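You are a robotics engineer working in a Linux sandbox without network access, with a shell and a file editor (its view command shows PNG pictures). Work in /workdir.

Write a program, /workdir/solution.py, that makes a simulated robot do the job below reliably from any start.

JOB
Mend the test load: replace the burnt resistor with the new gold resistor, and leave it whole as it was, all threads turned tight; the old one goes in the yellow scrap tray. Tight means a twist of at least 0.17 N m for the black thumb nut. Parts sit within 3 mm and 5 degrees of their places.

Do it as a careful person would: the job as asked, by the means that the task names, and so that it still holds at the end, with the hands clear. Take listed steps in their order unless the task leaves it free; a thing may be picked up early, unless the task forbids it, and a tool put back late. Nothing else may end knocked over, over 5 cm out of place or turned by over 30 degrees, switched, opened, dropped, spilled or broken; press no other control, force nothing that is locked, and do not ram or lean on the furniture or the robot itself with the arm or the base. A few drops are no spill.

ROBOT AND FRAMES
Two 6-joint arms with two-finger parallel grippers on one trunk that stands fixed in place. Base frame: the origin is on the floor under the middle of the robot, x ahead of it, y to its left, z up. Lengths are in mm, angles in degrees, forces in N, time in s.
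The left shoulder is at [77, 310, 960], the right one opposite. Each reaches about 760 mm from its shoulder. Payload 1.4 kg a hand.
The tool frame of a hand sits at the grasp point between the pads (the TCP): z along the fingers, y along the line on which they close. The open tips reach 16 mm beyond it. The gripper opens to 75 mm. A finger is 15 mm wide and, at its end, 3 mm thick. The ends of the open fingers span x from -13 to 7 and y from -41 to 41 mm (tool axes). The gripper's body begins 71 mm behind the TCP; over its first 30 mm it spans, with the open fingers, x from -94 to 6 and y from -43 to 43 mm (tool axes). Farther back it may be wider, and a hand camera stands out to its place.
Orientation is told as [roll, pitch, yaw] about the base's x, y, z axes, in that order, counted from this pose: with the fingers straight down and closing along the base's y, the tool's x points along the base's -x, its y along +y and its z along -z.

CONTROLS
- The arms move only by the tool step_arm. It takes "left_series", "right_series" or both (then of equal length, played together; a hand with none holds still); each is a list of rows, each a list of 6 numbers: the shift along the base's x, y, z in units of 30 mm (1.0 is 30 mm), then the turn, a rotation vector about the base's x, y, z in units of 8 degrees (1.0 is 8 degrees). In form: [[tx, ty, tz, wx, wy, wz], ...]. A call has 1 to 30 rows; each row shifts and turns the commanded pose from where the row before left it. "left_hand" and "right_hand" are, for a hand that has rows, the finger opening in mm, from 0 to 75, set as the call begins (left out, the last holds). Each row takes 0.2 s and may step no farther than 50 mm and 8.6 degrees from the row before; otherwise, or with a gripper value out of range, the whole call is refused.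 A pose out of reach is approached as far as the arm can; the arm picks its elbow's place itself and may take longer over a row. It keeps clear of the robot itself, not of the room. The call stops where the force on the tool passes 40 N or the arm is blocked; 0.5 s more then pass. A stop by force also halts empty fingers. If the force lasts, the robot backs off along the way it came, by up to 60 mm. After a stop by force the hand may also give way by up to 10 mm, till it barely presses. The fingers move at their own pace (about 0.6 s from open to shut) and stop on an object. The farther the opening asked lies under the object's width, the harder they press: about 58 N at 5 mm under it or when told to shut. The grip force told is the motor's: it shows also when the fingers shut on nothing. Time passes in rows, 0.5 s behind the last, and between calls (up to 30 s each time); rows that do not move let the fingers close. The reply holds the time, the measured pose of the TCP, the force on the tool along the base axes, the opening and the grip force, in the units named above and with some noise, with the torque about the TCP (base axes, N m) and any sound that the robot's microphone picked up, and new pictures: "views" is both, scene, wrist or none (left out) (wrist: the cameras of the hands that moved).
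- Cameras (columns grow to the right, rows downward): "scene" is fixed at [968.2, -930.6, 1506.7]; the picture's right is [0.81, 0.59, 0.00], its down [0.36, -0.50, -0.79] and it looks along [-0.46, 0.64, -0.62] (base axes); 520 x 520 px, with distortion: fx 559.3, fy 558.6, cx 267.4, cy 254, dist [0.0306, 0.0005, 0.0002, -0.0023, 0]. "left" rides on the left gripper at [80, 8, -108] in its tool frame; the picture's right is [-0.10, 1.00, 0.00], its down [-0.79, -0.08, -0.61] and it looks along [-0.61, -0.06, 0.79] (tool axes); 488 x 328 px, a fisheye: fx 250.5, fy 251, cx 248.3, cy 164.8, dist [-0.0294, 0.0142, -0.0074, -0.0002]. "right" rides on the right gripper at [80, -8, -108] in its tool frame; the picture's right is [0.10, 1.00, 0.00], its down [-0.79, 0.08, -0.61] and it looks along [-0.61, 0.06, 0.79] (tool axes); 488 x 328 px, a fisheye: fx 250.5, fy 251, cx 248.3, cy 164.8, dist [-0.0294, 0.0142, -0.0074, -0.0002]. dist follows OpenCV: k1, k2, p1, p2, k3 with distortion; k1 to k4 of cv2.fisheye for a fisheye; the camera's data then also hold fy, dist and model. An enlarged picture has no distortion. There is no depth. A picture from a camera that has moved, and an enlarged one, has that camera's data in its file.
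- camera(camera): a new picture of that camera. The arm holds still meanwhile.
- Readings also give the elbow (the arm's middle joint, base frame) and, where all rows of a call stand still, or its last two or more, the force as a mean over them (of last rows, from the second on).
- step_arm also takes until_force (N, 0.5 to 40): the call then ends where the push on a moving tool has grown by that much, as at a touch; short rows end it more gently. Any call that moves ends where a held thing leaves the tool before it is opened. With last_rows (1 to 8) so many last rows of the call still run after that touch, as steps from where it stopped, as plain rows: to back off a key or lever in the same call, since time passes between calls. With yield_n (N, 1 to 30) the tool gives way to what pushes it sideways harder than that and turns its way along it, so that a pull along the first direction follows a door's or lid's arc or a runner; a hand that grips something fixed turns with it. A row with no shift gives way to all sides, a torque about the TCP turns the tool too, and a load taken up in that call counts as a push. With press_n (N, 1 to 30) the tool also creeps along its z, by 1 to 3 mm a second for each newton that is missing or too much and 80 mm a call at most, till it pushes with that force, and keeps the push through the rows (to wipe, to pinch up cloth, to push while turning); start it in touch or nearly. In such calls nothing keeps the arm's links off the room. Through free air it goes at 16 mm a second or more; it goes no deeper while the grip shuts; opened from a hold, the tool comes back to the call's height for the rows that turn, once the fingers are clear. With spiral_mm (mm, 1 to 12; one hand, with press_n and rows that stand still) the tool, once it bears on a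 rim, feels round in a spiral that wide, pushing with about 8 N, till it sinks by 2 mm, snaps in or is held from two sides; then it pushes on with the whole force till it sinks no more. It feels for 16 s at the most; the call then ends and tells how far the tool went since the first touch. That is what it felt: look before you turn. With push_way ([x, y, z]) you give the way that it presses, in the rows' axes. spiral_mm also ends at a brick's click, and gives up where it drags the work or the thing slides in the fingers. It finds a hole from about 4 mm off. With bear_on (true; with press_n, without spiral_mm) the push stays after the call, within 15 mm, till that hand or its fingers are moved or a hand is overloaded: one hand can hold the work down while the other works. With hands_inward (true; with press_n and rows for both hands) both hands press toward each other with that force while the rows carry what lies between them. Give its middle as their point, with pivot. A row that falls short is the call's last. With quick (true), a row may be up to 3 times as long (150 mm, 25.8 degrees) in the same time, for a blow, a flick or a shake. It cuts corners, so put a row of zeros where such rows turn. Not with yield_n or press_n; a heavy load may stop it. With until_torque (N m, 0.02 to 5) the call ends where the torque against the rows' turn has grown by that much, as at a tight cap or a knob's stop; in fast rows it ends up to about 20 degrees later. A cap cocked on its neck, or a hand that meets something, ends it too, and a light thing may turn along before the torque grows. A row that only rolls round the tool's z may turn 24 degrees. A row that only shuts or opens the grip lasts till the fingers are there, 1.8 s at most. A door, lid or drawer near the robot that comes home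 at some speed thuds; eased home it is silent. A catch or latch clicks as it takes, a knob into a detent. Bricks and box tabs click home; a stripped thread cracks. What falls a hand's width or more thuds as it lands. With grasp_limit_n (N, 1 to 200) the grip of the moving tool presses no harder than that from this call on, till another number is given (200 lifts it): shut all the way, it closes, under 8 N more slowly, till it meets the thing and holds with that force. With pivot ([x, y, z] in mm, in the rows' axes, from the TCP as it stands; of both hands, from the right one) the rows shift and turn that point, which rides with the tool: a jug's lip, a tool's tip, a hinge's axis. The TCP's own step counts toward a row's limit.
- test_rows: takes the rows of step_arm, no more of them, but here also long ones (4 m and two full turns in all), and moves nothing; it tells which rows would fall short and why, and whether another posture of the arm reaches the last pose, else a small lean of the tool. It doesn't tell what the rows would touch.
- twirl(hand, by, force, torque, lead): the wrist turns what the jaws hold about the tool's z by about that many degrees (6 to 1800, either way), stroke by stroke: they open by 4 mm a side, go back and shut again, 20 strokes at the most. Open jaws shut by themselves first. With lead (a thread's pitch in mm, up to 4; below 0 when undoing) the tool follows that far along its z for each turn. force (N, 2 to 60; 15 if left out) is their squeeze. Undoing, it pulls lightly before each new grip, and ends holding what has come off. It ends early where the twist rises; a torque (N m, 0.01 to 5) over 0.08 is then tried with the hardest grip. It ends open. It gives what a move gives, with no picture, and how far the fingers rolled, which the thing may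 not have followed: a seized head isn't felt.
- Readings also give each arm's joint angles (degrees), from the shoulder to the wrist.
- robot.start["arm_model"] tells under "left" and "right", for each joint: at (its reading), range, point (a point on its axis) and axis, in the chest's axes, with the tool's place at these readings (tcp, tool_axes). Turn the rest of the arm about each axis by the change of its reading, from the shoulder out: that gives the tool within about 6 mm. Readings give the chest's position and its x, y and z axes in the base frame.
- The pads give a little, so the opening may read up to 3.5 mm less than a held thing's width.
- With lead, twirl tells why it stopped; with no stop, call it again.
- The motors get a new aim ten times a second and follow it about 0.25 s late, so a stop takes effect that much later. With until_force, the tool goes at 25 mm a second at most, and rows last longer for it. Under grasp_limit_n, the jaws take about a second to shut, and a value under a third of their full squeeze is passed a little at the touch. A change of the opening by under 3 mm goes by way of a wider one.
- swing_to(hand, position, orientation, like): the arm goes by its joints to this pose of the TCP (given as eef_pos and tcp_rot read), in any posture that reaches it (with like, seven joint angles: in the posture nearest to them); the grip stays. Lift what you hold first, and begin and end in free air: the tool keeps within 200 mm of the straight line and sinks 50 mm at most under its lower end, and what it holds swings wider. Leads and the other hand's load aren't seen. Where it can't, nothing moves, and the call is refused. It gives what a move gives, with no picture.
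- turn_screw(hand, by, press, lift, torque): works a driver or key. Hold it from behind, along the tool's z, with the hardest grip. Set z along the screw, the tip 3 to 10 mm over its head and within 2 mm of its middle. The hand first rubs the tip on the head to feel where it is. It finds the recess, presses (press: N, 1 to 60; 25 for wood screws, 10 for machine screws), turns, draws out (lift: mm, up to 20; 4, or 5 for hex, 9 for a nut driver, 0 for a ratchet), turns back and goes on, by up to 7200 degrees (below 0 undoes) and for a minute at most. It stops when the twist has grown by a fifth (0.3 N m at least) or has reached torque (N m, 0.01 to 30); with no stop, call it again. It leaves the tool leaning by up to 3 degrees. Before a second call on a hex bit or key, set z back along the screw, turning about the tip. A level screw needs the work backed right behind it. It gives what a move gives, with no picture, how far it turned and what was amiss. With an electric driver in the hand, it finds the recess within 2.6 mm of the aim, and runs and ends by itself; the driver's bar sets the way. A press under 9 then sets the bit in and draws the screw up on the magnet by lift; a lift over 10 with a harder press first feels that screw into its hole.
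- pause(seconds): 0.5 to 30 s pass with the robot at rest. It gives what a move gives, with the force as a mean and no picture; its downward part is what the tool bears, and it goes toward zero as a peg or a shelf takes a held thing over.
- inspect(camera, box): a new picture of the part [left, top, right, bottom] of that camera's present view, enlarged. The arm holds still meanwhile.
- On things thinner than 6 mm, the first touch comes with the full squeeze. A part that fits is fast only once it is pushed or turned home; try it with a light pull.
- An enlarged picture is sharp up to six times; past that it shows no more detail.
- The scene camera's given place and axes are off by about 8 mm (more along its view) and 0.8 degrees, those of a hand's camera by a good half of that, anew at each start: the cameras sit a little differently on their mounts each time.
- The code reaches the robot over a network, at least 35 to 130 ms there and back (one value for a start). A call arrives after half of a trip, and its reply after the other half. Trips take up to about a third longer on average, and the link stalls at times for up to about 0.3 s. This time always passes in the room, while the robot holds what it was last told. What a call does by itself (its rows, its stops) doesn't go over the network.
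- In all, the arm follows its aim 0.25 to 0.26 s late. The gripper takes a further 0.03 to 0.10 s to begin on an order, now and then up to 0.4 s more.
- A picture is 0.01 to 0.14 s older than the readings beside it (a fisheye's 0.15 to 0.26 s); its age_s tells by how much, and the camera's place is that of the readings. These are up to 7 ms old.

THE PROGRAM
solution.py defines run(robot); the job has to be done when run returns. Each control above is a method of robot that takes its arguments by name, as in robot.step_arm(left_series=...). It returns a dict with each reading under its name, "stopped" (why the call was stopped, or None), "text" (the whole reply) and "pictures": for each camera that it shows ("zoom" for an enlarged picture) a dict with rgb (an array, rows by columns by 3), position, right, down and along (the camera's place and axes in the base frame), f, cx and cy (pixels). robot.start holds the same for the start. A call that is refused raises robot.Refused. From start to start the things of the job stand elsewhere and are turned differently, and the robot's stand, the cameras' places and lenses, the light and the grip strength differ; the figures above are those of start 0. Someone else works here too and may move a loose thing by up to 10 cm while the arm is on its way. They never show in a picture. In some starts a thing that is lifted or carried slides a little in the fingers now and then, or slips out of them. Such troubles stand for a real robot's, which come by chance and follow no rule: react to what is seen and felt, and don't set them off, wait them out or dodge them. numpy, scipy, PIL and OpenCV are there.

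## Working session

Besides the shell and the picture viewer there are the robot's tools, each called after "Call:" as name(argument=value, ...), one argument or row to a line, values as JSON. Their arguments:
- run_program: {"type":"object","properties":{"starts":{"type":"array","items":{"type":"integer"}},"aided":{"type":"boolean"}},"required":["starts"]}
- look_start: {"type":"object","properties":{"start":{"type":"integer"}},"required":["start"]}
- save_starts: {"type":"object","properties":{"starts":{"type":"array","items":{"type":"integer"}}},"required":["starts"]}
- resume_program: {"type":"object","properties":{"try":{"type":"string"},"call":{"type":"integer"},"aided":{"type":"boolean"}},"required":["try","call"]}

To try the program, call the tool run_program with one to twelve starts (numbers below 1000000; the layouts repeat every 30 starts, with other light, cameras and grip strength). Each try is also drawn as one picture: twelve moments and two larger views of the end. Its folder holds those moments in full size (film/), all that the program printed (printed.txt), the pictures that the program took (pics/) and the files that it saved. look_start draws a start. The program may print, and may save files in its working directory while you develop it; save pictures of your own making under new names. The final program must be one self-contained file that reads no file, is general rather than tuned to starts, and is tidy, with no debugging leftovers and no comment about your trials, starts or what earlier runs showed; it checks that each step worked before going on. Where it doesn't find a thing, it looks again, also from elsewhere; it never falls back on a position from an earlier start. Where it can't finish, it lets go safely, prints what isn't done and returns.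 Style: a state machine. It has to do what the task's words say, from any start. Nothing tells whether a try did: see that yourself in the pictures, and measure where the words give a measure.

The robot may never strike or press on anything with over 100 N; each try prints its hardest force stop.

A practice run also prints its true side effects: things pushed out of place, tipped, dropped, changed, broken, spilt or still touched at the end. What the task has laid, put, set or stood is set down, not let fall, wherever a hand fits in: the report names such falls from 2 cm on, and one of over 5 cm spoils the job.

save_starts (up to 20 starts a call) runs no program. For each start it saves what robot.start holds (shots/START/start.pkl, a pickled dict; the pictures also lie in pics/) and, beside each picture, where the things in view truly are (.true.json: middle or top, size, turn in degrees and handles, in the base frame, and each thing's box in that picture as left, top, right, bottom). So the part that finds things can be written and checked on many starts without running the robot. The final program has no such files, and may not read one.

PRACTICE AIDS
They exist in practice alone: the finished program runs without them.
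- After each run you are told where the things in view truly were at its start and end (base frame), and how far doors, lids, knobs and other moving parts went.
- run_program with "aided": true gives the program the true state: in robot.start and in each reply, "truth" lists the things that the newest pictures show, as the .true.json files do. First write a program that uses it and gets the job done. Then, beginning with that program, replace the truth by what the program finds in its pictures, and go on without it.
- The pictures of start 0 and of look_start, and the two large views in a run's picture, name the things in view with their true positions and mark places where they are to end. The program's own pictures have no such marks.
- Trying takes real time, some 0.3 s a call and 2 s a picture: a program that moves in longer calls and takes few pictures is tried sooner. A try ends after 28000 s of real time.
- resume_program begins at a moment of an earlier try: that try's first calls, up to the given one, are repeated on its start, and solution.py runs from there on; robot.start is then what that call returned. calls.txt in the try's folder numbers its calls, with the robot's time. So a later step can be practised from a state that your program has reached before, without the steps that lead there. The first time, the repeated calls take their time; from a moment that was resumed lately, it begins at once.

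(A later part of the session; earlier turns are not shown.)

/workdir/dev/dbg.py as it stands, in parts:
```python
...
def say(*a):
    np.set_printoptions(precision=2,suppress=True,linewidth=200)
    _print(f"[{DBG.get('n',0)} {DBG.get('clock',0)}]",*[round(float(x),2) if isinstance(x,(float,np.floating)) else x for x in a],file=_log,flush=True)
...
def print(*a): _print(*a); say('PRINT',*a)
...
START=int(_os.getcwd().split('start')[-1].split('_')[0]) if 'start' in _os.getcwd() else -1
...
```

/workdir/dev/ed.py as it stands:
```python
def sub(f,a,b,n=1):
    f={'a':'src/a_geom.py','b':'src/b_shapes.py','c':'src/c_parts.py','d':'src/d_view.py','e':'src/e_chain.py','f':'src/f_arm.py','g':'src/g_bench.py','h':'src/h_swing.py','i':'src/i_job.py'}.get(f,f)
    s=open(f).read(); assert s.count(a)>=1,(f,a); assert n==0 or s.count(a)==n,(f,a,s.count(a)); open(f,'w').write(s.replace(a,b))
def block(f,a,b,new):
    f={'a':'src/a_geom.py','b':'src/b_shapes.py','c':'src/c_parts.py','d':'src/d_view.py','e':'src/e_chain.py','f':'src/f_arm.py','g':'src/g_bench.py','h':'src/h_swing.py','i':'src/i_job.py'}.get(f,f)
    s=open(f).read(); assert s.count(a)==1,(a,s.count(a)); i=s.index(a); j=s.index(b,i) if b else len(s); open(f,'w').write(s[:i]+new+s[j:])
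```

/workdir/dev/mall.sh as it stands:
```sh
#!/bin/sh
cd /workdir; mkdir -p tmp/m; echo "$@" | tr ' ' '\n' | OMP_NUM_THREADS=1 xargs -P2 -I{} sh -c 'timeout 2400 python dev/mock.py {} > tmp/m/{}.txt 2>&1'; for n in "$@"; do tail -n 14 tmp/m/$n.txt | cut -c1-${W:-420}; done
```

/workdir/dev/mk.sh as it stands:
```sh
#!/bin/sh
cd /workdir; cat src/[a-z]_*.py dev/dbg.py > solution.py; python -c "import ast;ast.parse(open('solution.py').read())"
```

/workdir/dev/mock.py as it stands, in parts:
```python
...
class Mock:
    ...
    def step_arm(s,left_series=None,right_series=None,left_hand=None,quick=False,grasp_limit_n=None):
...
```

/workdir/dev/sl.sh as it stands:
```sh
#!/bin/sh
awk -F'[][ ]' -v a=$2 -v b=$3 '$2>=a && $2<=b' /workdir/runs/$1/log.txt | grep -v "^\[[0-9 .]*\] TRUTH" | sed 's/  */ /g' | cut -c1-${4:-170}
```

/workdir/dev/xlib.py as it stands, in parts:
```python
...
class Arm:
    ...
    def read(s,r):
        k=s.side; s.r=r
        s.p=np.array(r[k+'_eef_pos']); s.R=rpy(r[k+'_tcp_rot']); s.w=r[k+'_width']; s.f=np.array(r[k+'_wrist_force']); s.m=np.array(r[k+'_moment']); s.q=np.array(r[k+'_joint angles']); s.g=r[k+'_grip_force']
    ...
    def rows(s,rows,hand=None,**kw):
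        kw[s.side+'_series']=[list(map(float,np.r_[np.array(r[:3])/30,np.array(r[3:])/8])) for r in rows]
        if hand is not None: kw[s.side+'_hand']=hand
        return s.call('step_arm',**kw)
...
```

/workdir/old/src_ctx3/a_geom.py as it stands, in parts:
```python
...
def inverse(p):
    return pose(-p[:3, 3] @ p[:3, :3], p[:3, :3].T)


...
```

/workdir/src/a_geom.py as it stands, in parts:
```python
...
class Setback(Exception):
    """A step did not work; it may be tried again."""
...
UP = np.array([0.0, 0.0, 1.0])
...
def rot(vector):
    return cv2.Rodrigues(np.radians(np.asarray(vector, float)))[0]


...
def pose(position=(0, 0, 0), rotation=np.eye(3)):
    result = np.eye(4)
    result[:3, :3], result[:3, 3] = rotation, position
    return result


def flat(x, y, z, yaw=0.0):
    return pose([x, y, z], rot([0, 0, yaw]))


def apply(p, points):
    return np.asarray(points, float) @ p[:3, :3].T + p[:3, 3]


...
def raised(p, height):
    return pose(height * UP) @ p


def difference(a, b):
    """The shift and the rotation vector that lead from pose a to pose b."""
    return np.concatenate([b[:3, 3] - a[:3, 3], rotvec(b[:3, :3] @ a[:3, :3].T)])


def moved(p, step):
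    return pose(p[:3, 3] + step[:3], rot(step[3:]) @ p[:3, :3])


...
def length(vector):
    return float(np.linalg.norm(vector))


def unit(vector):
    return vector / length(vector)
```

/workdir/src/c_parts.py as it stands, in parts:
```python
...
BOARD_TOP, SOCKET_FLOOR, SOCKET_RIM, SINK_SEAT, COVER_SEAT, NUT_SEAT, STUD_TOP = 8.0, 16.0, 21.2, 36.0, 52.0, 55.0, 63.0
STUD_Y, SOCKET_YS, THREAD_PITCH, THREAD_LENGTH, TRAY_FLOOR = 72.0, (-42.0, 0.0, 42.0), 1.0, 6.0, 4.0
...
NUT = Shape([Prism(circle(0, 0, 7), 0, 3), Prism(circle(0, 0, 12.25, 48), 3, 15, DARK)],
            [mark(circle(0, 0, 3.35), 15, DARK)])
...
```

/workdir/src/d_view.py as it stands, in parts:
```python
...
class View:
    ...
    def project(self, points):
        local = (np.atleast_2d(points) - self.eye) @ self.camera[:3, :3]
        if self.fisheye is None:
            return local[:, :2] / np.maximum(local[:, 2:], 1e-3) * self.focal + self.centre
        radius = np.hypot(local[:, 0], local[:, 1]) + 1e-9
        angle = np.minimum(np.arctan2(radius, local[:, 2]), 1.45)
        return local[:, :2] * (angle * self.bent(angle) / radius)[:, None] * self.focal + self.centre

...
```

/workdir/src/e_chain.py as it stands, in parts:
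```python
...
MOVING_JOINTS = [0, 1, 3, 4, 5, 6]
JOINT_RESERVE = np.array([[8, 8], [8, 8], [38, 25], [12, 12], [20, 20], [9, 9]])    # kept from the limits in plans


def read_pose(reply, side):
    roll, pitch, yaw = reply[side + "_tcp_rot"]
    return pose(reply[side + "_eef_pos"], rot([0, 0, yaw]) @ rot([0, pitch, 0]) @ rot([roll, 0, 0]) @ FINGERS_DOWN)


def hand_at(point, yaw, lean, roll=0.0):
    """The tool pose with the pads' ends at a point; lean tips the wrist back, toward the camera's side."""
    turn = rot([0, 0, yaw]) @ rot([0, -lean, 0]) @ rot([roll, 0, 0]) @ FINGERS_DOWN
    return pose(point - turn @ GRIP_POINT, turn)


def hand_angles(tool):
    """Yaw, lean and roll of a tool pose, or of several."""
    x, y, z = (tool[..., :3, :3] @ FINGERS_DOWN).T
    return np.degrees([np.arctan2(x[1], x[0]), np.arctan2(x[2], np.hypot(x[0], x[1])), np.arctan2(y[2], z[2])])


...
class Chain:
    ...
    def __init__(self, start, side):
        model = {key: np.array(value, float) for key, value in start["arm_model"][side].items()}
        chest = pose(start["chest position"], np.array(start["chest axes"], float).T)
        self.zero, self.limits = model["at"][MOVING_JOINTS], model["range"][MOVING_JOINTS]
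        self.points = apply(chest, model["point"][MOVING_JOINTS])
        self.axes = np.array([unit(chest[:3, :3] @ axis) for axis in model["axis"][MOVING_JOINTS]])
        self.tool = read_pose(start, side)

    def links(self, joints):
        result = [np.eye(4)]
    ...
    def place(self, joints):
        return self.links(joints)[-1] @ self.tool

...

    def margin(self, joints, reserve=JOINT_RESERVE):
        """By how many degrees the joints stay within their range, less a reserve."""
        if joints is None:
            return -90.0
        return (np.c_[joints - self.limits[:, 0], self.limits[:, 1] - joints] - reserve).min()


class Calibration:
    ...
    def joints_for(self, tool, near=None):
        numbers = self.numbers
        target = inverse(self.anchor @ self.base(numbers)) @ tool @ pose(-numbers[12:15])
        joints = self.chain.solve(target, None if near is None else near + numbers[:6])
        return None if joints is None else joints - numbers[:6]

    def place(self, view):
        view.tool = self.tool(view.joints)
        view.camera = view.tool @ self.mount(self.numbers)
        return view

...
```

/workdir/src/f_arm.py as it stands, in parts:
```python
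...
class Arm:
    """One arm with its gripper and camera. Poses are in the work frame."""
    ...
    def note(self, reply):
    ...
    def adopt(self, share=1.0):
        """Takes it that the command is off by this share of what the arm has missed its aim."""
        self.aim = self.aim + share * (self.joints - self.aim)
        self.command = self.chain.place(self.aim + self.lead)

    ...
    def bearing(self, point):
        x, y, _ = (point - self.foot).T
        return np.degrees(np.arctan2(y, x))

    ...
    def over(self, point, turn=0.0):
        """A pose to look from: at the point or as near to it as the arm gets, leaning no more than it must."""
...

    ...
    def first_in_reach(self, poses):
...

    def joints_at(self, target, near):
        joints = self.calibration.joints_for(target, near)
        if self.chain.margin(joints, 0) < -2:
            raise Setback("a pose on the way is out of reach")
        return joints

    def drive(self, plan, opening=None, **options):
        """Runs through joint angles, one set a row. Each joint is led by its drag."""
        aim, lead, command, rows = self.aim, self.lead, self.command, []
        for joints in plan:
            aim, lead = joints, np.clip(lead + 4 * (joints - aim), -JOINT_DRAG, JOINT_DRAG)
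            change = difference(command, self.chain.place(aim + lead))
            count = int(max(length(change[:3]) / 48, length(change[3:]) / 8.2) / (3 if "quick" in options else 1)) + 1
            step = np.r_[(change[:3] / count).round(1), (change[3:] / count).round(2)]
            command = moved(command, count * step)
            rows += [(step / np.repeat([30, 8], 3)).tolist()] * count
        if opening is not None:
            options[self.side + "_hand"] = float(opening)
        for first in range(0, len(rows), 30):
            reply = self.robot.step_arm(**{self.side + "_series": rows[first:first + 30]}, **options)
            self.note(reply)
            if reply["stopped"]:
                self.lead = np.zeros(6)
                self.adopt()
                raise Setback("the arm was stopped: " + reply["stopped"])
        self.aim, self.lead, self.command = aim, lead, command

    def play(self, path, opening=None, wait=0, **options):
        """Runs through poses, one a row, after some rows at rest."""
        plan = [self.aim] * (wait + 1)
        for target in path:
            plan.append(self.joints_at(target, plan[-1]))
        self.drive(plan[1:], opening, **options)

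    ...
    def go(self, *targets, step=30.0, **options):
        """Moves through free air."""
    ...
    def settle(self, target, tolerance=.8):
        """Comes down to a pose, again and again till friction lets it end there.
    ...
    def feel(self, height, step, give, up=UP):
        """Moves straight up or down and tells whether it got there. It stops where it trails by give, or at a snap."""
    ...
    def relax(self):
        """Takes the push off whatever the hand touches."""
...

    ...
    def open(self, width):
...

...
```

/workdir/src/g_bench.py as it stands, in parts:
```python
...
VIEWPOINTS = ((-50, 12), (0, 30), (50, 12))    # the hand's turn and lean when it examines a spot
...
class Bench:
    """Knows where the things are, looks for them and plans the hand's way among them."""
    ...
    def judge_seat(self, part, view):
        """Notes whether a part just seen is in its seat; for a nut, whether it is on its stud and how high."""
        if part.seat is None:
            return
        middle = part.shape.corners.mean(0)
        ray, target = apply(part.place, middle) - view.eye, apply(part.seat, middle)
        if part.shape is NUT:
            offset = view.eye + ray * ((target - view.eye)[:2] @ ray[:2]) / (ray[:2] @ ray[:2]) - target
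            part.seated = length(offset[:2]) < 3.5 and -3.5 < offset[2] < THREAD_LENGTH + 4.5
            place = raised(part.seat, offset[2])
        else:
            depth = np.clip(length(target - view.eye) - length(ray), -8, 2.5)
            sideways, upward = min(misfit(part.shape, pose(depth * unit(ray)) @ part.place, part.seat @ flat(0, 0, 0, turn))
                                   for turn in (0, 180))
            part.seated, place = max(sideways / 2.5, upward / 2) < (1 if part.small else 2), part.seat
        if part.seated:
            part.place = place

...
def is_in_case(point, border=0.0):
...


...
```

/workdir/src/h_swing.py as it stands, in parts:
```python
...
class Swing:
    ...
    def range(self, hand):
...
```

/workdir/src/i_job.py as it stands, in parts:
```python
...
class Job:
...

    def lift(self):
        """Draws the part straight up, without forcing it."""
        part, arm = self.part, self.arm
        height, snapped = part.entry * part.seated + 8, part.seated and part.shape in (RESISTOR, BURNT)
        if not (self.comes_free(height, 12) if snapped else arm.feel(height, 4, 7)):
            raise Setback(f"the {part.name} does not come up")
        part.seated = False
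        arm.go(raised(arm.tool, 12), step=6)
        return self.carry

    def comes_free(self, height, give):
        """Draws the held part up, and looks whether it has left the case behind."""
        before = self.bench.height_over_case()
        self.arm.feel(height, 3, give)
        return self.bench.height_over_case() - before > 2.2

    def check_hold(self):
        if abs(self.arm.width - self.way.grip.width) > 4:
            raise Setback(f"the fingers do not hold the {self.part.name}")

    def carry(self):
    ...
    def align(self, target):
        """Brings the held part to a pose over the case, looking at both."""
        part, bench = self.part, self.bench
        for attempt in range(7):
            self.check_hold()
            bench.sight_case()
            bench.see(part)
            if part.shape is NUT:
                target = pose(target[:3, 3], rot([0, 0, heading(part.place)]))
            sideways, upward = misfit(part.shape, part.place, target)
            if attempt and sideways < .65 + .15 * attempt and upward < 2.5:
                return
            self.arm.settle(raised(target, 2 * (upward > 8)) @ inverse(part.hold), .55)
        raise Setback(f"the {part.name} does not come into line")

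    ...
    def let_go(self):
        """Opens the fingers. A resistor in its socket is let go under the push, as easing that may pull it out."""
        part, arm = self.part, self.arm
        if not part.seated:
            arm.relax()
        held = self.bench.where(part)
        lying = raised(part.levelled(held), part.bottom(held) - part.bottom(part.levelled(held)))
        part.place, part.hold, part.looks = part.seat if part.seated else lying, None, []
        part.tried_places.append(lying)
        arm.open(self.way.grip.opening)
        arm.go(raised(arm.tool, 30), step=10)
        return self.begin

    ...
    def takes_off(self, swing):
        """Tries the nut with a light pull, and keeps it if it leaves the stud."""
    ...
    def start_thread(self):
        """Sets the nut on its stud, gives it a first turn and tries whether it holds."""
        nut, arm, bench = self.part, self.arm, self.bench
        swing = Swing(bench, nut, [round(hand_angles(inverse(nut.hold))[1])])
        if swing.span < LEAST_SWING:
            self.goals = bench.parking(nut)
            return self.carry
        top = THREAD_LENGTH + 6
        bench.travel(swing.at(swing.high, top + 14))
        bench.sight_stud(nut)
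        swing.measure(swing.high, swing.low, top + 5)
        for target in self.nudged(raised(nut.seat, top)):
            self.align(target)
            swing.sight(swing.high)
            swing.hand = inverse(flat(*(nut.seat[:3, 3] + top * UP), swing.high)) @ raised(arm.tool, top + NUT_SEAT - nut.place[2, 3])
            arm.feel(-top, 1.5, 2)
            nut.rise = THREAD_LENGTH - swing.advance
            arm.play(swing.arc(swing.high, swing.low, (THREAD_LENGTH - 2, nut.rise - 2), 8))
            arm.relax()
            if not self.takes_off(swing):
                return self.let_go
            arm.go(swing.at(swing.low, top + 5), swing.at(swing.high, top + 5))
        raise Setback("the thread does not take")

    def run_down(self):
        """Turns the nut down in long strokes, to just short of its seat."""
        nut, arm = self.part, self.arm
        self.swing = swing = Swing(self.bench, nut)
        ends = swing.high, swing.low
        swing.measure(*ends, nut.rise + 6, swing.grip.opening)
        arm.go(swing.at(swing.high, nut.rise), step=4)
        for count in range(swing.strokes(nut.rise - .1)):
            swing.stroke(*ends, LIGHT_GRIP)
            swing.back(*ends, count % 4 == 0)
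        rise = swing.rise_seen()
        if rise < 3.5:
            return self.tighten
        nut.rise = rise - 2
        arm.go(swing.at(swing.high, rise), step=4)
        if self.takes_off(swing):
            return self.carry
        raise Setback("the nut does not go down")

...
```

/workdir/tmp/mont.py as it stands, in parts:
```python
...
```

```bash
cd /workdir; sh dev/sl.sh 023_start99 440 476 200 | grep -v convinces | grep -v "fit case" | cut -c1-200 | head -70
```

```text
[440 708.0] lift.go at [ -4.1 546. 31.7] [ 0. 21. -0.] err [-0.3 -1.3 0.1 -0.2 0.4 -0.4] F [ 1.2 0.2 -2.4] M [ 0.02 -0.05 0. ] w 35.5 33.2
[440 708.0] STATE carry | fit the heat sink tries 0.25
[441 708.0] fit SINK [ -2.81 546.39 22.89] [ 0.1 0.57 90.17] d [1.6 0.81 1.23] sup 0.65 155
[441 708.0] SEE heat sink (array([ -2.7, 546.4, 32.8]), 90, 1) held TRUE [([-5.0, 541.0, 28.0], 0.0, 1)]
[442 713.9] travel.go at [-0.2 -0.7 92.9] [-91. 21. -0.] err [-0.2 -1.6 1.2 0.3 0.1 -0.4] F [-5. 3.1 -2.4] M [-0.05 -0.04 0.01] w 35.8 32.4
[442 713.9] STATE insert | fit the heat sink tries 0.25
[444 713.9] fit SINK [-1.93 -2.76 82.01] [-1.72 -0.3 -0.4 ] d [ 0.41 -0.93 -2.57] sup 0.45 110
[444 713.9] SEE heat sink (array([-2. , -2.5, 91.9]), 0, 2) held TRUE [([-2.0, -2.0, 87.0], -91.0, 1)]
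[445 716.2] align.settle at [ 0.5 1.4 77.1] [-90. 19. -1.] err [ 0.7 0.5 -3. 0.3 0.4 -0.2] F [-4.2 1.3 -1.7] M [0.03 0.03 0.02] w 35.8 32.3
[446 718.0] align.settle at [-0.1 1.9 76.3] [-90. 19. -1.] err [ 0. 1. -3.8 0.5 0.1 0. ] F [ 5.2 -4.2 -0.8] M [0.01 0.04 0.04] w 35.8 32.2
[447 719.8] align.settle at [ 0.1 1.2 80.7] [-90. 20. -1.] err [ 0.2 0.4 0.5 -0.1 0.1 -0. ] F [-6.4 3.7 -3. ] M [ 0.02 -0.03 0.02] w 35.8 32.7
[449 719.8] fit SINK [-0.14 -2.03 68.81] [-0.19 0.36 -0.19] d [ 0.04 -1.45 -1.08] sup 0.55 137
[449 719.8] SEE heat sink (array([-0.1, -2. , 78.7]), 0, 0) held TRUE [([0.0, 0.0, 75.0], -91.0, 2)]
[450 722.1] align.settle at [ 0.1 1.5 79.4] [-90. 19. -0.] err [-0.1 -0.2 0.1 0.1 -0.1 0.1] F [ 0.1 -0.7 0.2] M [0.05 0.03 0. ] w 35.8 32.6
[452 722.1] fit SINK [ 0.21 -0.62 64.56] [ 1.75 0.41 -0.18] d [-0.05 -0.53 -2.03] sup 0.56 146
[452 722.1] SEE heat sink (array([ 0.3, -0.9, 74.5]), 0, 2) held TRUE [([0.0, 1.0, 73.0], -90.0, 3)]
[453 724.6] align.settle at [ 0.7 2.8 81.5] [-90. 21. -0.] err [ 0.3 0.9 0.1 0. 0.1 -0.1] F [-6.6 3.2 -1.5] M [ 0. -0.03 0.01] w 35.8 32.2
[454 726.5] align.settle at [ 0.5 2.9 81.9] [-90. 21. -0.] err [ 0.1 1. 0.5 -0.1 0. 0.1] F [-0.3 -0.3 0.1] M [0.04 0.03 0. ] w 35.8 32.1
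[455 728.2] align.settle at [-0.4 2. 81.4] [-90. 21. -0.] err [-0.9 0.1 0. 0.1 -0.1 0.1] F [ 2.1 -2. -0.9] M [0.03 0.01 0.06] w 35.8 32.7
[456 730.1] align.settle at [ 0.5 0.8 82.7] [-90. 21. 0.] err [ 0. -1. 1.3 0. -0.2 0.3] F [-0.8 0.3 0.3] M [ 0.06 0.02 -0.01] w 35.8 32.1
[457 731.9] align.settle at [ 0.7 1.5 81.1] [-90. 21. -0.] err [ 0.3 -0.4 -0.2 0.1 -0.1 0. ] F [-0.3 -0.3 -0.2] M [0.04 0.02 0.05] w 35.8 32.3
[459 731.9] fit SINK [ 0.2 -1.22 65.9 ] [ 0.99 0.08 -0.12] d [ 0.08 -0.51 -0.97] sup 0.66 151
[459 731.9] SEE heat sink (array([ 0.2, -1.4, 75.8]), 0, 1) held TRUE [([1.0, 0.0, 75.0], -90.0, 1)]
[460 734.2] align.settle at [-0.7 2.7 81.4] [-90. 22. -1.] err [-1.1 0.7 -0.9 0.2 0.5 -0.1] F [ 3.1 -1.3 -0.3] M [0.01 0.03 0.03] w 35.8 32.4
[461 736.0] align.settle at [ 0.5 2.2 82. ] [-90. 22. 0.] err [-0.1 0.2 -0.3 0.2 -0.1 0. ] F [ 1.5 -1.7 0.5] M [0.01 0.03 0.02] w 35.8 32.4
[463 736.0] fit SINK [ 0.79 0.9 69.62] [ 0.37 -0.2 0.01] d [0.63 0.56 2.55] sup 0.64 158
[463 736.0] SEE heat sink (array([ 0.8, 0.8, 79.5]), 0, 0) held TRUE [([1.0, 2.0, 76.0], -90.0, 0)]
[464 738.3] align.settle at [ 0.3 0.6 80.5] [-90. 22. -0.] err [ 0.1 -0.3 0.6 -0. -0.1 -0.1] F [ 0.9 -0.9 0.3] M [0.03 0. 0.03] w 35.8 32.8
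[466 738.3] fit SINK [-0.1 -1.94 64.71] [-0.18 0.49 -0.07] d [-0.18 -1.46 -2.1 ] sup 0.69 156
[466 738.3] SEE heat sink (array([-0. , -1.9, 74.6]), 0, 1) held TRUE [([0.0, 0.0, 74.0], -90.0, 0)]
[467 740.6] align.settle at [ 0.2 2.4 81.6] [-90. 22. 0.] err [-0.3 0.5 -0.7 0. -0.1 0.1] F [ 0.2 -0.2 1.1] M [0.01 0.02 0.02] w 35.8 32.4
[468 742.5] align.settle at [ 1.3 2.4 81.6] [-90. 22. 0.] err [ 0.9 0.5 -0.7 -0.1 0.1 0. ] F [ 0.8 0.2 -0.4] M [0.05 0.03 0.04] w 35.8 32.4
[469 744.3] align.settle at [ 0.1 2.7 82.5] [-90. 22. 0.] err [-0.3 0.8 0.2 -0.1 0.2 -0.1] F [ 4.1 -2.6 0. ] M [0.05 0.03 0.04] w 35.8 32.7
[470 746.1] align.settle at [ 0.6 2.7 82.3] [-90. 22. 0.] err [ 0.2 0.8 0. -0.1 0.1 0. ] F [ 0.8 -2. -0.1] M [ 0.04 -0.01 -0.01] w 35.8 32.6
[472 746.1] fit SINK [ 0.77 1.27 69.29] [ 0.05 -0.64 -0.04] d [0.61 0.14 2.27] sup 0.66 158
[472 746.1] SEE heat sink (array([ 0.7, 1.3, 79.2]), 0, 1) held TRUE [([1.0, 2.0, 76.0], -90.0, 0)]
[473 748.4] align.settle at [ 0.2 0.3 78.5] [-90. 22. -1.] err [ 0. -0.7 -1.5 -0.1 0.1 -0.1] F [ 2.8 -1.1 -0.5] M [0.06 0.04 0.03] w 35.8 32.6
[474 750.2] align.settle at [ 0.1 0.7 80.3] [-90. 22. -0.] err [-0.1 -0.2 0.3 -0.3 -0.1 -0.1] F [-6.4 3.4 -2.1] M [ 0.02 -0.01 0.07] w 35.8 32.1
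[474 750.2] PRINT Could not fit the heat sink: the heat sink does not come into line
[474 750.2] STATE recover | fit the heat sink tries 1.25
[475 751.2] recover.relax at [ 0.9 -0.4 83.4] [-90. 22. -0.] err [ 0.7 -1. 3.1 0. -0.2 -0. ] F [-4.2 3.8 -1.7] M [ 0.03 -0.02 -0.02] w 35.8 32.5
[476 752.2] recover.feel at [ 0.1 0.2 88. ] [-90. 22. -0.] err [-0.1 -0.5 3.8 0.1 -0.1 0. ] F [-3.9 2.3 -1.8] M [-0.03 -0.08 0. ] w 35.8 32.2
```

```bash
cd /workdir; cat > tmp/e.py <<'E'
from ed import sub, block
sub('e','''JOINT_RESERVE = np.array([[8, 8], [8, 8], [38, 25], [12, 12], [20, 20], [9, 9]])    # kept from the limits in plans
''','''JOINT_RESERVE = np.array([[8, 8], [8, 8], [38, 25], [12, 12], [20, 20], [9, 9]])    # kept from the limits in plans
CAMERA_ROOM, CAMERA_RESERVE = 66, 18    # the gap that the camera needs to the upper arm, and what plans add to it
''')
sub('e','''        self.tool = read_pose(start, side)

    def links''','''        self.tool, self.camera = read_pose(start, side), np.array(start["pictures"][side]["position"], float)

    def links''')
sub('e','''    def margin(self, joints, reserve=JOINT_RESERVE):
        """By how many degrees the joints stay within their range, less a reserve."""
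        if joints is None:
            return -90.0
        return (np.c_[joints - self.limits[:, 0], self.limits[:, 1] - joints] - reserve).min()
''','''    def camera_gap(self, joints):
        """How far the hand's camera is from the line between shoulder and elbow."""
        links, (shoulder, elbow) = self.links(joints), self.points[1:3]
        offset, bone = apply(inverse(links[2]) @ links[-1], self.camera) - shoulder, elbow - shoulder
        return length(offset - np.clip(offset @ bone / (bone @ bone), 0, 1) * bone)

    def margin(self, joints, reserve=True):
        """By about how many degrees the joints stay within their range and the arm clear of itself, less a reserve."""
        if joints is None:
            return -90.0
        spare = np.c_[joints - self.limits[:, 0], self.limits[:, 1] - joints] - reserve * JOINT_RESERVE
        return min(spare.min(), (self.camera_gap(joints) - CAMERA_ROOM - reserve * CAMERA_RESERVE) / 1.5)
''')
sub('f','self.chain.margin(joints, 0) < -2','self.chain.margin(joints, reserve=False) < -2')
block('f','''        for first in range(0, len(rows), 30):''','''    def play(''','''        fell_short = False
        for first in range(0, len(rows), 30):
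            reply = self.robot.step_arm(**{self.side + "_series": rows[first:first + 30]}, **options)
            self.note(reply)
            fell_short |= "out of reach" in reply["text"]
            if reply["stopped"]:
                self.lead = np.zeros(6)
                self.adopt()
                raise Setback(reply["stopped"])
        self.aim, self.lead, self.command = aim, lead, command
        if fell_short:
            self.adopt()

''')
sub('g','''            part.seated = length(offset[:2]) < 3.5 and -3.5 < offset[2] < THREAD_LENGTH + 4.5
''','''            leeway = 2 if part.seated else 1
            part.seated = length(offset[:2]) < 3.5 * leeway and -3.5 * leeway < offset[2] < THREAD_LENGTH + 4.5 * leeway
''')
sub('g','''        """Notes whether a part just seen is in its seat; for a nut, whether it is on its stud and how high."""
''','''        """Notes whether a part just seen is in its seat; for a nut, whether it is on its stud and how high.

        A nut that is known to be on its thread is not given up for a small doubt.
        """
''')
block('i','''    def lift(self):''','''    def comes_free''','''    def lift(self):
        """Draws the part straight up, without forcing it. A nut by its stud may prove to be on the thread."""
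        part, arm = self.part, self.arm
        start, height = arm.tool, part.entry * part.seated + 8
        if part.shape is NUT and length((part.place - part.seat)[:2, 3]) < 15:
            free = self.comes_free(height, 4)
        elif part.small and part.seated:
            free = self.comes_free(height, 12)
        else:
            free = arm.feel(height, 4, 7)
        if free:
            part.seated = False
            arm.go(raised(arm.tool, 12), step=6)
            return self.carry
        if part.shape is NUT and is_in_case(part.place[:3, 3]):
            arm.go(start, step=3)
            return self.leave_on_thread
        raise Setback(f"the {part.name} does not come up")

''')
sub('i','''            if not self.takes_off(swing):
                return self.let_go
''','''            if not self.takes_off(swing):
                return self.leave_on_thread
''')
sub('i','''    def run_down(self):''','''    def leave_on_thread(self):
        self.arm.relax()
        self.part.seated = True
        return self.let_go

    def run_down(self):''')
sub('i','''        part.place, part.hold, part.looks = part.seat if part.seated else lying, None, []
''','''        part.place, part.hold, part.looks = raised(part.seat, part.rise) if part.seated else lying, None, []
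''')
sub('i','''            self.arm.settle(raised(target, 2 * (upward > 8)) @ inverse(part.hold), .55)
''','''            correction = difference(part.place, raised(target, 2 * (upward > 8))) * (1 if attempt < 2 else .65)
            self.arm.settle(moved(part.place, correction) @ inverse(part.hold), .55)
''')
E
PYTHONPATH=dev python3 tmp/e.py; grep -n "def moved" -A6 src/a_geom.py; grep -n "def difference" -A6 src/a_geom.py; grep -n "text" dev/mock.py | head; awk 'length>130{print FILENAME": "FNR": "$0}' src/*.py
```

```text
67:def moved(p, step):
68-    return pose(p[:3, 3] + step[:3], rot(step[3:]) @ p[:3, :3])
69-
70-
71-def heading(p):
72-    return np.degrees(np.arctan2(p[1, 0], p[0, 0]))
73-
62:def difference(a, b):
63-    """The shift and the rotation vector that lead from pose a to pose b."""
64-    return np.concatenate([b[:3, 3] - a[:3, 3], rotvec(b[:3, :3] @ a[:3, :3].T)])
65-
66-
67-def moved(p, step):
68-    return pose(p[:3, 3] + step[:3], rot(step[3:]) @ p[:3, :3])
32:        s.n+=1; r=dict(stopped=None,text='',clock=s.t,heard=s.heard,**k); s.heard=None
src/g_bench.py: 69:     supports: what a fit of it must have where it is expected, and where it is sought. aside: about where it is to be set down for a while.
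src/i_job.py: 391:             swing.hand = inverse(flat(*(nut.seat[:3, 3] + top * UP), swing.high)) @ raised(arm.tool, top + NUT_SEAT - nut.place[2, 3])
```

```bash
cd /workdir; cat > tmp/e.py <<'E'
from ed import sub, block
block('i','''    def lift(self):''','''    def comes_free''','''    def lift(self):
        """Draws the part straight up, without forcing it. A nut by its stud may prove to be on the thread."""
        part, arm = self.part, self.arm
        start, height = arm.tool, part.entry * part.seated + 8
        if part.shape is NUT and length((part.place - part.seat)[:2, 3]) < 15:
            if not self.comes_free(height, 4):
                arm.go(start, step=3)
                return self.leave_on_thread
        elif not (self.comes_free(height, 12) if part.small and part.seated else arm.feel(height, 4, 7)):
            raise Setback(f"the {part.name} does not come up")
        part.seated = False
        arm.go(raised(arm.tool, 12), step=6)
        return self.carry

''')
sub('g','''    supports: what a fit of it must have where it is expected, and where it is sought. aside: about where it is to be set down for a while.
    entry: how far it rises from its seat before it is free.
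''','''    supports: what a fit of it must have where it is expected, and where it is sought.
    aside: about where it is to be set down for a while. entry: how far it rises from its seat before it is free.
''')
sub('i','''            swing.hand = inverse(flat(*(nut.seat[:3, 3] + top * UP), swing.high)) @ raised(arm.tool, top + NUT_SEAT - nut.place[2, 3])
''','''            swing.hand = inverse(flat(*nut.seat[:2, 3], nut.place[2, 3], swing.high)) @ arm.tool
''')
E
PYTHONPATH=dev python3 tmp/e.py; grep -n "def raised" -A4 src/a_geom.py; grep -n "def flat" -A3 src/a_geom.py; nproc; time W=200 sh dev/mall.sh 8 10 21 29
```

```text
58:def raised(p, height):
59-    return pose(height * UP) @ p
60-
61-
62-def difference(a, b):
44:def flat(x, y, z, yaw=0.0):
45-    return pose([x, y, z], rot([0, 0, yaw]))
46-
47-
2
The test load is mended.
8 calls 762 pics 174 t 1074 cpu 47 set() (np.float64(3.2), 'cover', 621) spare [ 0. -0. 16.] 0 [0, 0, 0, 0, 0, 0, 0] nuts [np.float64(-0.08), np.float64(-0.08)]
    new r>[-20 180]180t90/[ 0 22] new r>[-22 191]60t16/[-30  40] left >[  0 132]-100t0/[-10  22] right>[ 50 132]-100t0/[-10  22] cover>[  0 414]0t0/[ 0 22] heat >[  0 280]90t0/[ 0 22] burnt>[   0 -175
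Could not find the new resistor and lay it face up: no place to look from is in reach
Could not find the new resistor and lay it face up: no place to look from is in reach
Could not find the new resistor and lay it face up: no place to look from is in reach
Could not find the new resistor and lay it face up: no place to look from is in reach
Could not find the new resistor and lay it face up: no place to look from is in reach
Could not find the new resistor and lay it face up: no place to look from is in reach
Could not find the new resistor and lay it face up: no place to look from is in reach
Could not find the new resistor and lay it face up: no place to look from is in reach
Not done: find the new resistor and lay it face up; take off the left thumb nut; take off the right thumb nut; take off the cover; find the burnt resistor; take out the heat sink; read the labels; put
10 calls 63 pics 26 t 75 cpu 6 set() (np.float64(34.5), 'cover', 8) spare [-72. 220.   8.] 12 [0, 0, 0, 0, 0, 0, 0] nuts [0, 0]
    
The test load is mended.
21 calls 658 pics 156 t 946 cpu 33 set() (np.float64(3.1), 'cover', 625) spare [ 0.1  0.  16. ] 0 [0, 0, 0, 0, 0, 0, 0] nuts [np.float64(-0.08), np.float64(-0.08)]
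    left >[  0 132]-100t0/[-10  22] right>[ 50 132]-100t0/[-10  22] cover>[  0 414]0t0/[ 0 22] heat >[  0 282]90t0/[ 0 22] burnt>[   0 -175]-45t0/[-45  22] new r>[0 0]0t0/[ 0 22] heat >[0 0]0t0/[-90  
Could not fit the new resistor: no place to look from is in reach
Could not fit the new resistor: no place to look from is in reach
Could not fit the new resistor: no place to look from is in reach
Could not fit the new resistor: no place to look from is in reach
Could not fit the new resistor: no place to look from is in reach
Could not fit the new resistor: no place to look from is in reach
Could not fit the new resistor: no place to look from is in reach
Could not fit the new resistor: no place to look from is in reach
Not done: fit the new resistor; fit the heat sink; fit the cover; fit the left thumb nut; fit the right thumb nut; take the hand clear
29 calls 370 pics 94 t 540 cpu 25 set() (np.float64(3.3), 'burnt', 227) spare [-75.8 191.5   8. ] 60 [0, 0, 0, 0, 0, 0, 0] nuts [np.float64(6.0), np.float64(6.0)]
    left >[ 20 132]-100t0/[-10  22] right>[-12 172]-80t0/[10 22] cover>[  0 414]0t0/[ 0 22] heat >[  0 280]90t0/[ 0 22] burnt>[   0 -175]-45t0/[-45  22] new r>[-76 192]60t0/[-30  22]
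real	1m6.190s
user	1m50.470s
sys	0m1.391s
```

```bash
cd /workdir; cat > tmp/e.py <<'E'
from ed import sub, block
block('f','''    def over(self''','''    def first_in_reach''','''    def over(self, point, turn=0.0):
        """A pose to look from: at the point or as near to it as the arm gets, leaning no more than it must."""
        back = unit((self.foot - point) * [1, 1, 0])
        return self.first_in_reach(hand_at(point + short * back, self.bearing(point) + turn, lean)
                                   for short, lean in product(SHORTFALLS, (8, 16, 24)))

    def facing(self, point, turn, lean):
        """A pose to look at a point from one side; from farther off and less from the side if the arm must."""
        return self.first_in_reach(
            flat(*point, self.bearing(point) + turn * (1 - abs(short) / 400)) @ pose([-short, 0, 0])
            @ hand_at(np.zeros(3), 0, lean + more) @ pose([0, 0, -125])
            for short, more in product(SHORTFALLS, (0, 8, 16, -8, -16, -24)))

''')
sub('f','''trail its command
''','''trail its command
SHORTFALLS = sorted(range(380, -120, -20), key=abs)    # by how much a place to look from may be shifted toward the arm's foot
''')
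E
PYTHONPATH=dev python3 tmp/e.py; cat > tmp/f.py <<'E'
import pickle,numpy as np,sys,glob,json,os
np.set_printoptions(precision=1,suppress=True,linewidth=200)
exec(''.join(open(f).read() for f in sorted(glob.glob('src/[a-z]_*.py'))))
class R: pass
for lay,case in ((10,(360,100)),(9,(460,0))):
    r=R(); r.start=pickle.load(open(f'shots/{lay}/start.pkl','rb')); arm=Arm(r,'left'); arm.calibration.origin=pose([-case[0],-case[1],-800])
    for x in (-130,-100,-70,-40,60):
        line=[]
        for y in (-150,0,100,200,300,400,520):
            c=np.array([x,y,28.]); s=''
            for turn,lean in VIEWPOINTS:
                try:
                    t=arm.facing(c,turn,lean); v=arm.lens; v.joints=arm.calibration.joints_for(t); arm.calibration.place(v)
                    s+='%3d/%3d '%(hand_angles(t)[1],v.project(c)[0,1])
                except Setback: s+='  none  '
            p=np.r_[x,y,110.]; sp=p-55*rot([0,0,arm.bearing(p)])[:,0]
            try:
                t=arm.over(sp); v.joints=arm.calibration.joints_for(t); arm.calibration.place(v); s+='o%3d'%v.project([x,y,10.])[0,1]
            except Setback: s+='o no'
            line.append(s)
        print(x,'|'.join(line))
E
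python3 tmp/f.py
```

```text
-130  11/ 81  29/ 81  12/ 81 o124| 12/ 81  22/ 81  12/ 81 o124| 12/ 81   6/ 81  12/ 81 o 71| 12/ 81   6/ 63  12/ 81 o 50| 12/ 81   6/ 81  12/ 81 o 71| 12/ 81  22/ 81  12/ 81 o124| 12/ 81  29/ 81  12/ 81 o124
-100  12/ 81  29/ 81  12/ 81 o124| 12/ 81  22/ 81  12/ 81 o124| 12/ 81  14/ 81  12/ 81 o107| 12/ 81   6/ 81  12/ 81 o 71| 12/ 81  13/ 81  12/ 81 o107| 12/ 81  22/ 81  12/ 81 o124| 12/ 81  29/ 81  11/ 81 o124
-70  12/ 81  29/ 81  12/ 81 o124| 12/ 81  29/ 81  12/ 81 o124| 12/ 81  21/ 81  12/ 81 o124| 12/ 81  14/ 81  12/ 81 o107| 12/ 81  22/ 81  12/ 81 o124| 12/ 81  29/ 81  12/ 81 o124| 12/ 81  29/ 81  12/ 81 o124
-40  12/ 81  29/ 81  12/ 81 o124| 12/ 81  29/ 81  12/ 81 o124| 12/ 81  22/ 81  12/ 81 o124| 12/ 81  22/ 81  12/ 81 o124| 12/ 81  22/ 81  12/ 81 o124| 12/ 81  29/ 81  12/ 81 o124| 12/ 81  29/ 81  12/ 81 o124
60  20/ 81  29/ 81  20/ 81 o124| 12/ 81  29/ 81  12/ 81 o124| 12/ 81  29/ 81  12/ 81 o124| 12/ 81  29/ 81  12/ 81 o124| 12/ 81  29/ 81  12/ 81 o124| 12/ 81  29/ 81  12/ 81 o124| 20/ 81  29/ 81  20/ 81 o124
-130  28/ 80  29/ 80  28/ 80 o108| 11/ 80  29/ 80  12/ 80 o123| 12/ 80  29/ 80  12/ 80 o123| 12/ 80  29/ 80  12/ 80 o123| 12/ 80  22/ 80  12/ 80 o123| 12/ 80  29/ 80  12/ 80 o123| 12/ 80  29/ 80  12/ 80 o123
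-100  27/ 80  29/ 80  28/ 80 o108| 12/ 80  29/ 80  12/ 80 o123| 12/ 80  29/ 80  12/ 80 o123| 12/ 80  29/ 80  12/ 80 o123| 12/ 80  29/ 80  12/ 80 o123| 12/ 80  29/ 80  12/ 80 o123| 12/ 80  29/ 80  11/ 80 o123
-70  27/ 93  29/ 80  28/ 93 o108| 12/ 80  29/ 80  12/ 80 o123| 12/ 80  29/ 80  12/ 80 o123| 12/ 80  29/ 80  12/ 80 o123| 12/ 80  29/ 80  12/ 80 o123| 12/ 80  29/ 80  12/ 80 o123| 12/ 80  29/ 80  12/ 80 o123
-40  27/104  29/ 80  27/104 o 93| 20/ 80  29/ 80  20/ 80 o123| 12/ 80  29/ 80  12/ 80 o123| 12/ 80  29/ 80  12/ 80 o123| 12/ 80  29/ 80  12/ 80 o123| 12/ 80  29/ 80  12/ 80 o123| 12/ 80  29/ 80  12/ 80 o123
60  28/138  38/ 80  28/138 o128| 28/ 80  29/ 80  27/ 80 o108| 20/ 80  29/ 80  20/ 80 o123| 20/ 80  29/ 80  20/ 80 o123| 20/ 80  29/ 80  20/ 80 o123| 20/ 80  29/ 80  19/ 80 o123| 28/ 80  29/ 80  28/ 80 o123
```

```bash
cd /workdir; (W=130 timeout 570 sh dev/mall.sh 10 29 23 0 1 2 3 4 5 6 7 9 11 12 13 14 15 16 17 18 2>&1 | grep -v "^    ")
```

```text
The test load is mended.
10 calls 661 pics 156 t 945 cpu 34 set() (np.float64(3.2), 'cover', 521) spare [ 0.1  0.2 16.1] 0 [0, 0, 0, 0, 0, 0, 0] nuts [np.f
The test load is mended.
29 calls 698 pics 165 t 987 cpu 39 set() (np.float64(3.2), 'cover', 682) spare [ 0.   0.  16.1] 0 [0, 0, 0, 0, 0, 0, 0] nuts [np.f
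The test load is mended.
23 calls 730 pics 166 t 1019 cpu 37 set() (np.float64(3.1), 'cover', 118) spare [ 0.   0.1 16. ] 0 [0, 0, 0, 0, 0, 0, 0] nuts [np.
The test load is mended.
0 calls 723 pics 164 t 991 cpu 33 set() (np.float64(3.1), 'cover', 43) spare [ 0.   0.1 16.1] 0 [0, 0, 0, 0, 0, 0, 0] nuts [np.flo
The test load is mended.
1 calls 757 pics 170 t 1036 cpu 36 set() (np.float64(3.1), 'cover', 47) spare [-0. -0. 16.] 0 [0, 0, 0, 0, 0, 0, 0] nuts [np.float
The test load is mended.
2 calls 727 pics 166 t 1017 cpu 37 set() (np.float64(3.1), 'cover', 562) spare [ 0.  0. 16.] 0 [0, 0, 0, 0, 0, 0, 0] nuts [np.floa
The test load is mended.
3 calls 688 pics 162 t 982 cpu 36 set() (np.float64(3.3), 'cover', 558) spare [-0.   0.1 16.1] 0 [0, 0, 0, 0, 0, 0, 0] nuts [np.fl
The test load is mended.
4 calls 713 pics 168 t 986 cpu 37 set() (np.float64(3.3), 'cover', 563) spare [-0.  0. 16.] 0 [0, 0, 0, 0, 0, 0, 0] nuts [np.float
The test load is mended.
5 calls 694 pics 161 t 961 cpu 31 set() (np.float64(3.2), 'board', 562) spare [ 0.1  0.2 16.1] 0 [0, 0, 0, 0, 0, 0, 0] nuts [np.fl
The test load is mended.
6 calls 655 pics 158 t 936 cpu 32 set() (np.float64(3.3), 'burnt', 226) spare [-0.1 -0.1 16. ] 0 [0, 0, 0, 0, 0, 0, 0] nuts [np.fl
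The test load is mended.
7 calls 697 pics 163 t 972 cpu 33 set() (np.float64(2.7), 'cover', 682) spare [-0.1 -0.1 16.1] 0 [0, 0, 0, 0, 0, 0, 0] nuts [np.fl
The test load is mended.
9 calls 724 pics 164 t 1003 cpu 32 set() (np.float64(3.1), 'cover', 43) spare [ 0.   0.1 16.1] 0 [0, 0, 0, 0, 0, 0, 0] nuts [np.fl
The test load is mended.
11 calls 727 pics 166 t 1012 cpu 36 set() (np.float64(3.1), 'cover', 562) spare [-0.  -0.1 16. ] 0 [0, 0, 0, 0, 0, 0, 0] nuts [np.
The test load is mended.
12 calls 654 pics 158 t 940 cpu 32 set() (np.float64(3.2), 'cover', 525) spare [-0.1 -0.1 16. ] 0 [0, 0, 0, 0, 0, 0, 0] nuts [np.f
The test load is mended.
13 calls 695 pics 160 t 969 cpu 33 set() (np.float64(3.1), 'cover', 43) spare [ 0.   0.  16.1] 0 [0, 0, 0, 0, 0, 0, 0] nuts [np.fl
The test load is mended.
14 calls 659 pics 156 t 942 cpu 32 set() (np.float64(3.2), 'cover', 643) spare [-0.   0.1 16. ] 0 [0, 0, 0, 0, 0, 0, 0] nuts [np.f
The test load is mended.
15 calls 693 pics 160 t 973 cpu 34 set() (np.float64(3.2), 'cover', 44) spare [ 0.1  0.1 16.1] 0 [0, 0, 0, 0, 0, 0, 0] nuts [np.fl
The test load is mended.
16 calls 712 pics 168 t 983 cpu 37 set() (np.float64(3.1), 'cover', 45) spare [ 0.  -0.1 16. ] 0 [0, 0, 0, 0, 0, 0, 0] nuts [np.fl
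The test load is mended.
17 calls 697 pics 163 t 971 cpu 33 set() (np.float64(3.0), 'cover', 120) spare [-0.1  0.  16. ] 0 [0, 0, 0, 0, 0, 0, 0] nuts [np.f
The test load is mended.
18 calls 757 pics 174 t 1046 cpu 41 set() (np.float64(-0.2), 'board', 39) spare [-0.  -0.2 16. ] 0 [0, 0, 0, 0, 0, 0, 0] nuts [np.
```

```bash
cd /workdir; (W=130 timeout 400 sh dev/mall.sh 19 20 22 24 25 26 27 28 8 21 2>&1 | grep -v "^    " | grep -v mended); cat dev/md.sh; sed -n 1,14p dev/mock.py | cut -c1-220; tail -n 2 tmp/m/18.txt | cut -c1-400; grep -h "Could not" tmp/m/*.txt | sort | uniq -c
```

```text
19 calls 729 pics 166 t 1009 cpu 38 set() (np.float64(3.1), 'cover', 43) spare [ 0.  -0.1 16. ] 0 [0, 0, 0, 0, 0, 0, 0] nuts [np.f
20 calls 726 pics 169 t 997 cpu 39 set() (np.float64(3.2), 'cover', 120) spare [-0. -0. 16.] 0 [0, 0, 0, 0, 0, 0, 0] nuts [np.floa
22 calls 697 pics 162 t 991 cpu 38 set() (np.float64(3.2), 'burnt', 225) spare [ 0.  -0.1 16. ] 0 [0, 0, 0, 0, 0, 0, 0] nuts [np.f
24 calls 725 pics 164 t 1005 cpu 33 set() (np.float64(3.1), 'cover', 43) spare [ 0.   0.1 16.1] 0 [0, 0, 0, 0, 0, 0, 0] nuts [np.f
25 calls 745 pics 169 t 1018 cpu 37 set() (np.float64(2.7), 'cover', 719) spare [ 0.1  0.1 16.1] 0 [0, 0, 0, 0, 0, 0, 0] nuts [np.
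26 calls 657 pics 158 t 939 cpu 32 set() (np.float64(3.3), 'burnt', 227) spare [ 0.1 -0.2 16. ] 0 [0, 0, 0, 0, 0, 0, 0] nuts [np.f
27 calls 698 pics 166 t 982 cpu 37 set() (np.float64(3.1), 'cover', 46) spare [ 0.   0.1 16. ] 0 [0, 0, 0, 0, 0, 0, 0] nuts [np.fl
28 calls 697 pics 163 t 966 cpu 32 set() (np.float64(3.1), 'cover', 45) spare [ 0.   0.1 16.1] 0 [0, 0, 0, 0, 0, 0, 0] nuts [np.fl
8 calls 762 pics 174 t 1074 cpu 48 set() (np.float64(3.2), 'cover', 621) spare [ 0. -0. 16.] 0 [0, 0, 0, 0, 0, 0, 0] nuts [np.floa
21 calls 658 pics 156 t 946 cpu 34 set() (np.float64(3.1), 'cover', 625) spare [ 0.1  0.  16. ] 0 [0, 0, 0, 0, 0, 0, 0] nuts [np.f
#!/bin/sh
# md.sh part seed layouts...
cd /workdir; p=$1; s=$2; shift; shift; for n in "$@"; do echo $n:$s; done | OMP_NUM_THREADS=1 xargs -P2 -n1 python dev/mdrop.py $p 2>&1 | cut -c1-330
"""kinematic mock with oracle fits: checks logic, reach and clearances"""
import sys; sys.path.insert(0,'/workdir/dev')
from lib import *
import lib, tab, traceback
rng=np.random.default_rng(0)
class Ob:
    def __init__(s,name,shape,place,col): s.name,s.shape,s.place,s.col=name,shape,place,np.array(col,float); s.fixed=None; s.turns=0
class Mock:
    class Refused(Exception): pass
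    def __init__(s,n,verbose=False):
        s.start=pickle.load(open(f'/workdir/shots/{n}/start.pkl','rb')); T=tab.truth(n); s.verbose=verbose
        c=np.array([t for t in T if t['name']=='red vented cover'][0]['centre']); s.W=W=flat(c[0],c[1],800)
        g=[t for t in T if t['name']=='gold resistor' and t['centre'][2]!=826][0]; y=[t for t in T if t['name']=='yellow scrap tray']
        R=rot([0,0,g['yaw']+90])
18 calls 757 pics 174 t 1046 cpu 41 set() (np.float64(-0.2), 'board', 39) spare [-0.  -0.2 16. ] 0 [0, 0, 0, 0, 0, 0, 0] nuts [np.float64(-0.08), np.float64(-0.07)]
    new r>[-20 261]0t16/[-90 -34] left >[  0 132]-100t0/[-10  22] right>[-50 132]-100t0/[-10  29] cover>[  0 414]0t0/[ 0 22] heat >[-12 210]90t0/[ 0 22] burnt>[   0 -175]-45t0/[-45  29] new r>[ 48 276]0t0/[90 22] new r>[0 0]0t0/[ 0 22] heat >[0 0]0t0/[-90  22] cover>[0 0]0t0/[ 0 22] left >[ 0 72]-105t0/[-15  22] swing160 right>[  0 -72]-120t0/[-30  29] swing100
```

```bash
cd /workdir; grep -n "src" dev/lib.py dev/mock.py | cut -c1-200; mv src src_new; cp -r old/src_run022 src; W=400 sh dev/mall.sh 18; rm -r src; mv src_new src; cat dev/extra_drops.py | cut -c1-260
```

```text
dev/lib.py:4:for f in sorted(glob.glob('/workdir/src/[a-z]_*.py')): exec(compile(open(f).read(),f,'exec'))
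The test load is mended.
18 calls 757 pics 174 t 1046 cpu 40 set() (np.float64(-0.2), 'board', 39) spare [-0.  -0.2 16. ] 0 [0, 0, 0, 0, 0, 0, 0] nuts [np.float64(-0.08), np.float64(-0.07)]
    new r>[-20 261]0t16/[-90 -34] left >[  0 132]-100t0/[-10  22] right>[-50 132]-100t0/[-10  29] cover>[  0 414]0t0/[ 0 22] heat >[-12 210]90t0/[ 0 22] burnt>[   0 -175]-45t0/[-45  29] new r>[ 48 276]0t0/[90 22] new r>[0 0]0t0/[ 0 22] heat >[0 0]0t0/[-90  22] cover>[0 0]0t0/[ 0 22] left >[ 0 72]-105t0/[-15  22] swing160 right>[  0 -72]-120t0/[-30  29] swing100
SEED=0
L,R,C,H,B,N,FH,FC,FL,FR='take off the left','take off the right','take off the cover','take out the heat','put the burnt','fit the new','fit the heat','fit the cover','fit the left','fit the right'
DROPS={11:{L:1,R:3,C:2},12:{R:2,H:2,B:2},15:{C:3,H:3,B:3},17:{B:3,N:4},19:{N:6},20:{N:3,FH:3},21:{FH:3,FC:3},23:{FC:2,FL:1,FR:3},26:{B:2,N:2,FH:2,FC:2},27:{C:1,H:1,B:1,N:1},8:{N:3}}.get(START,{})
exec(open('/workdir/dev/drops.py').read())
```

```bash
cd /workdir; cat > dev/extra.py <<'E'
CAP=2600
if START in (129,69,65):
    _js=Bench.judge_seat; _forced=set()
    def _j(self,part,view):
        _js(self,part,view)
        if part.shape is NUT and part.seated and part.rise>4 and part.name not in _forced and self.cover.seated and self.spare.seated:
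            _forced.add(part.name); part.seated=False; say('PRINT forced misjudgement',part.name)
    Bench.judge_seat=_j
E
sh dev/mk.sh
```

```text
(no output)
```

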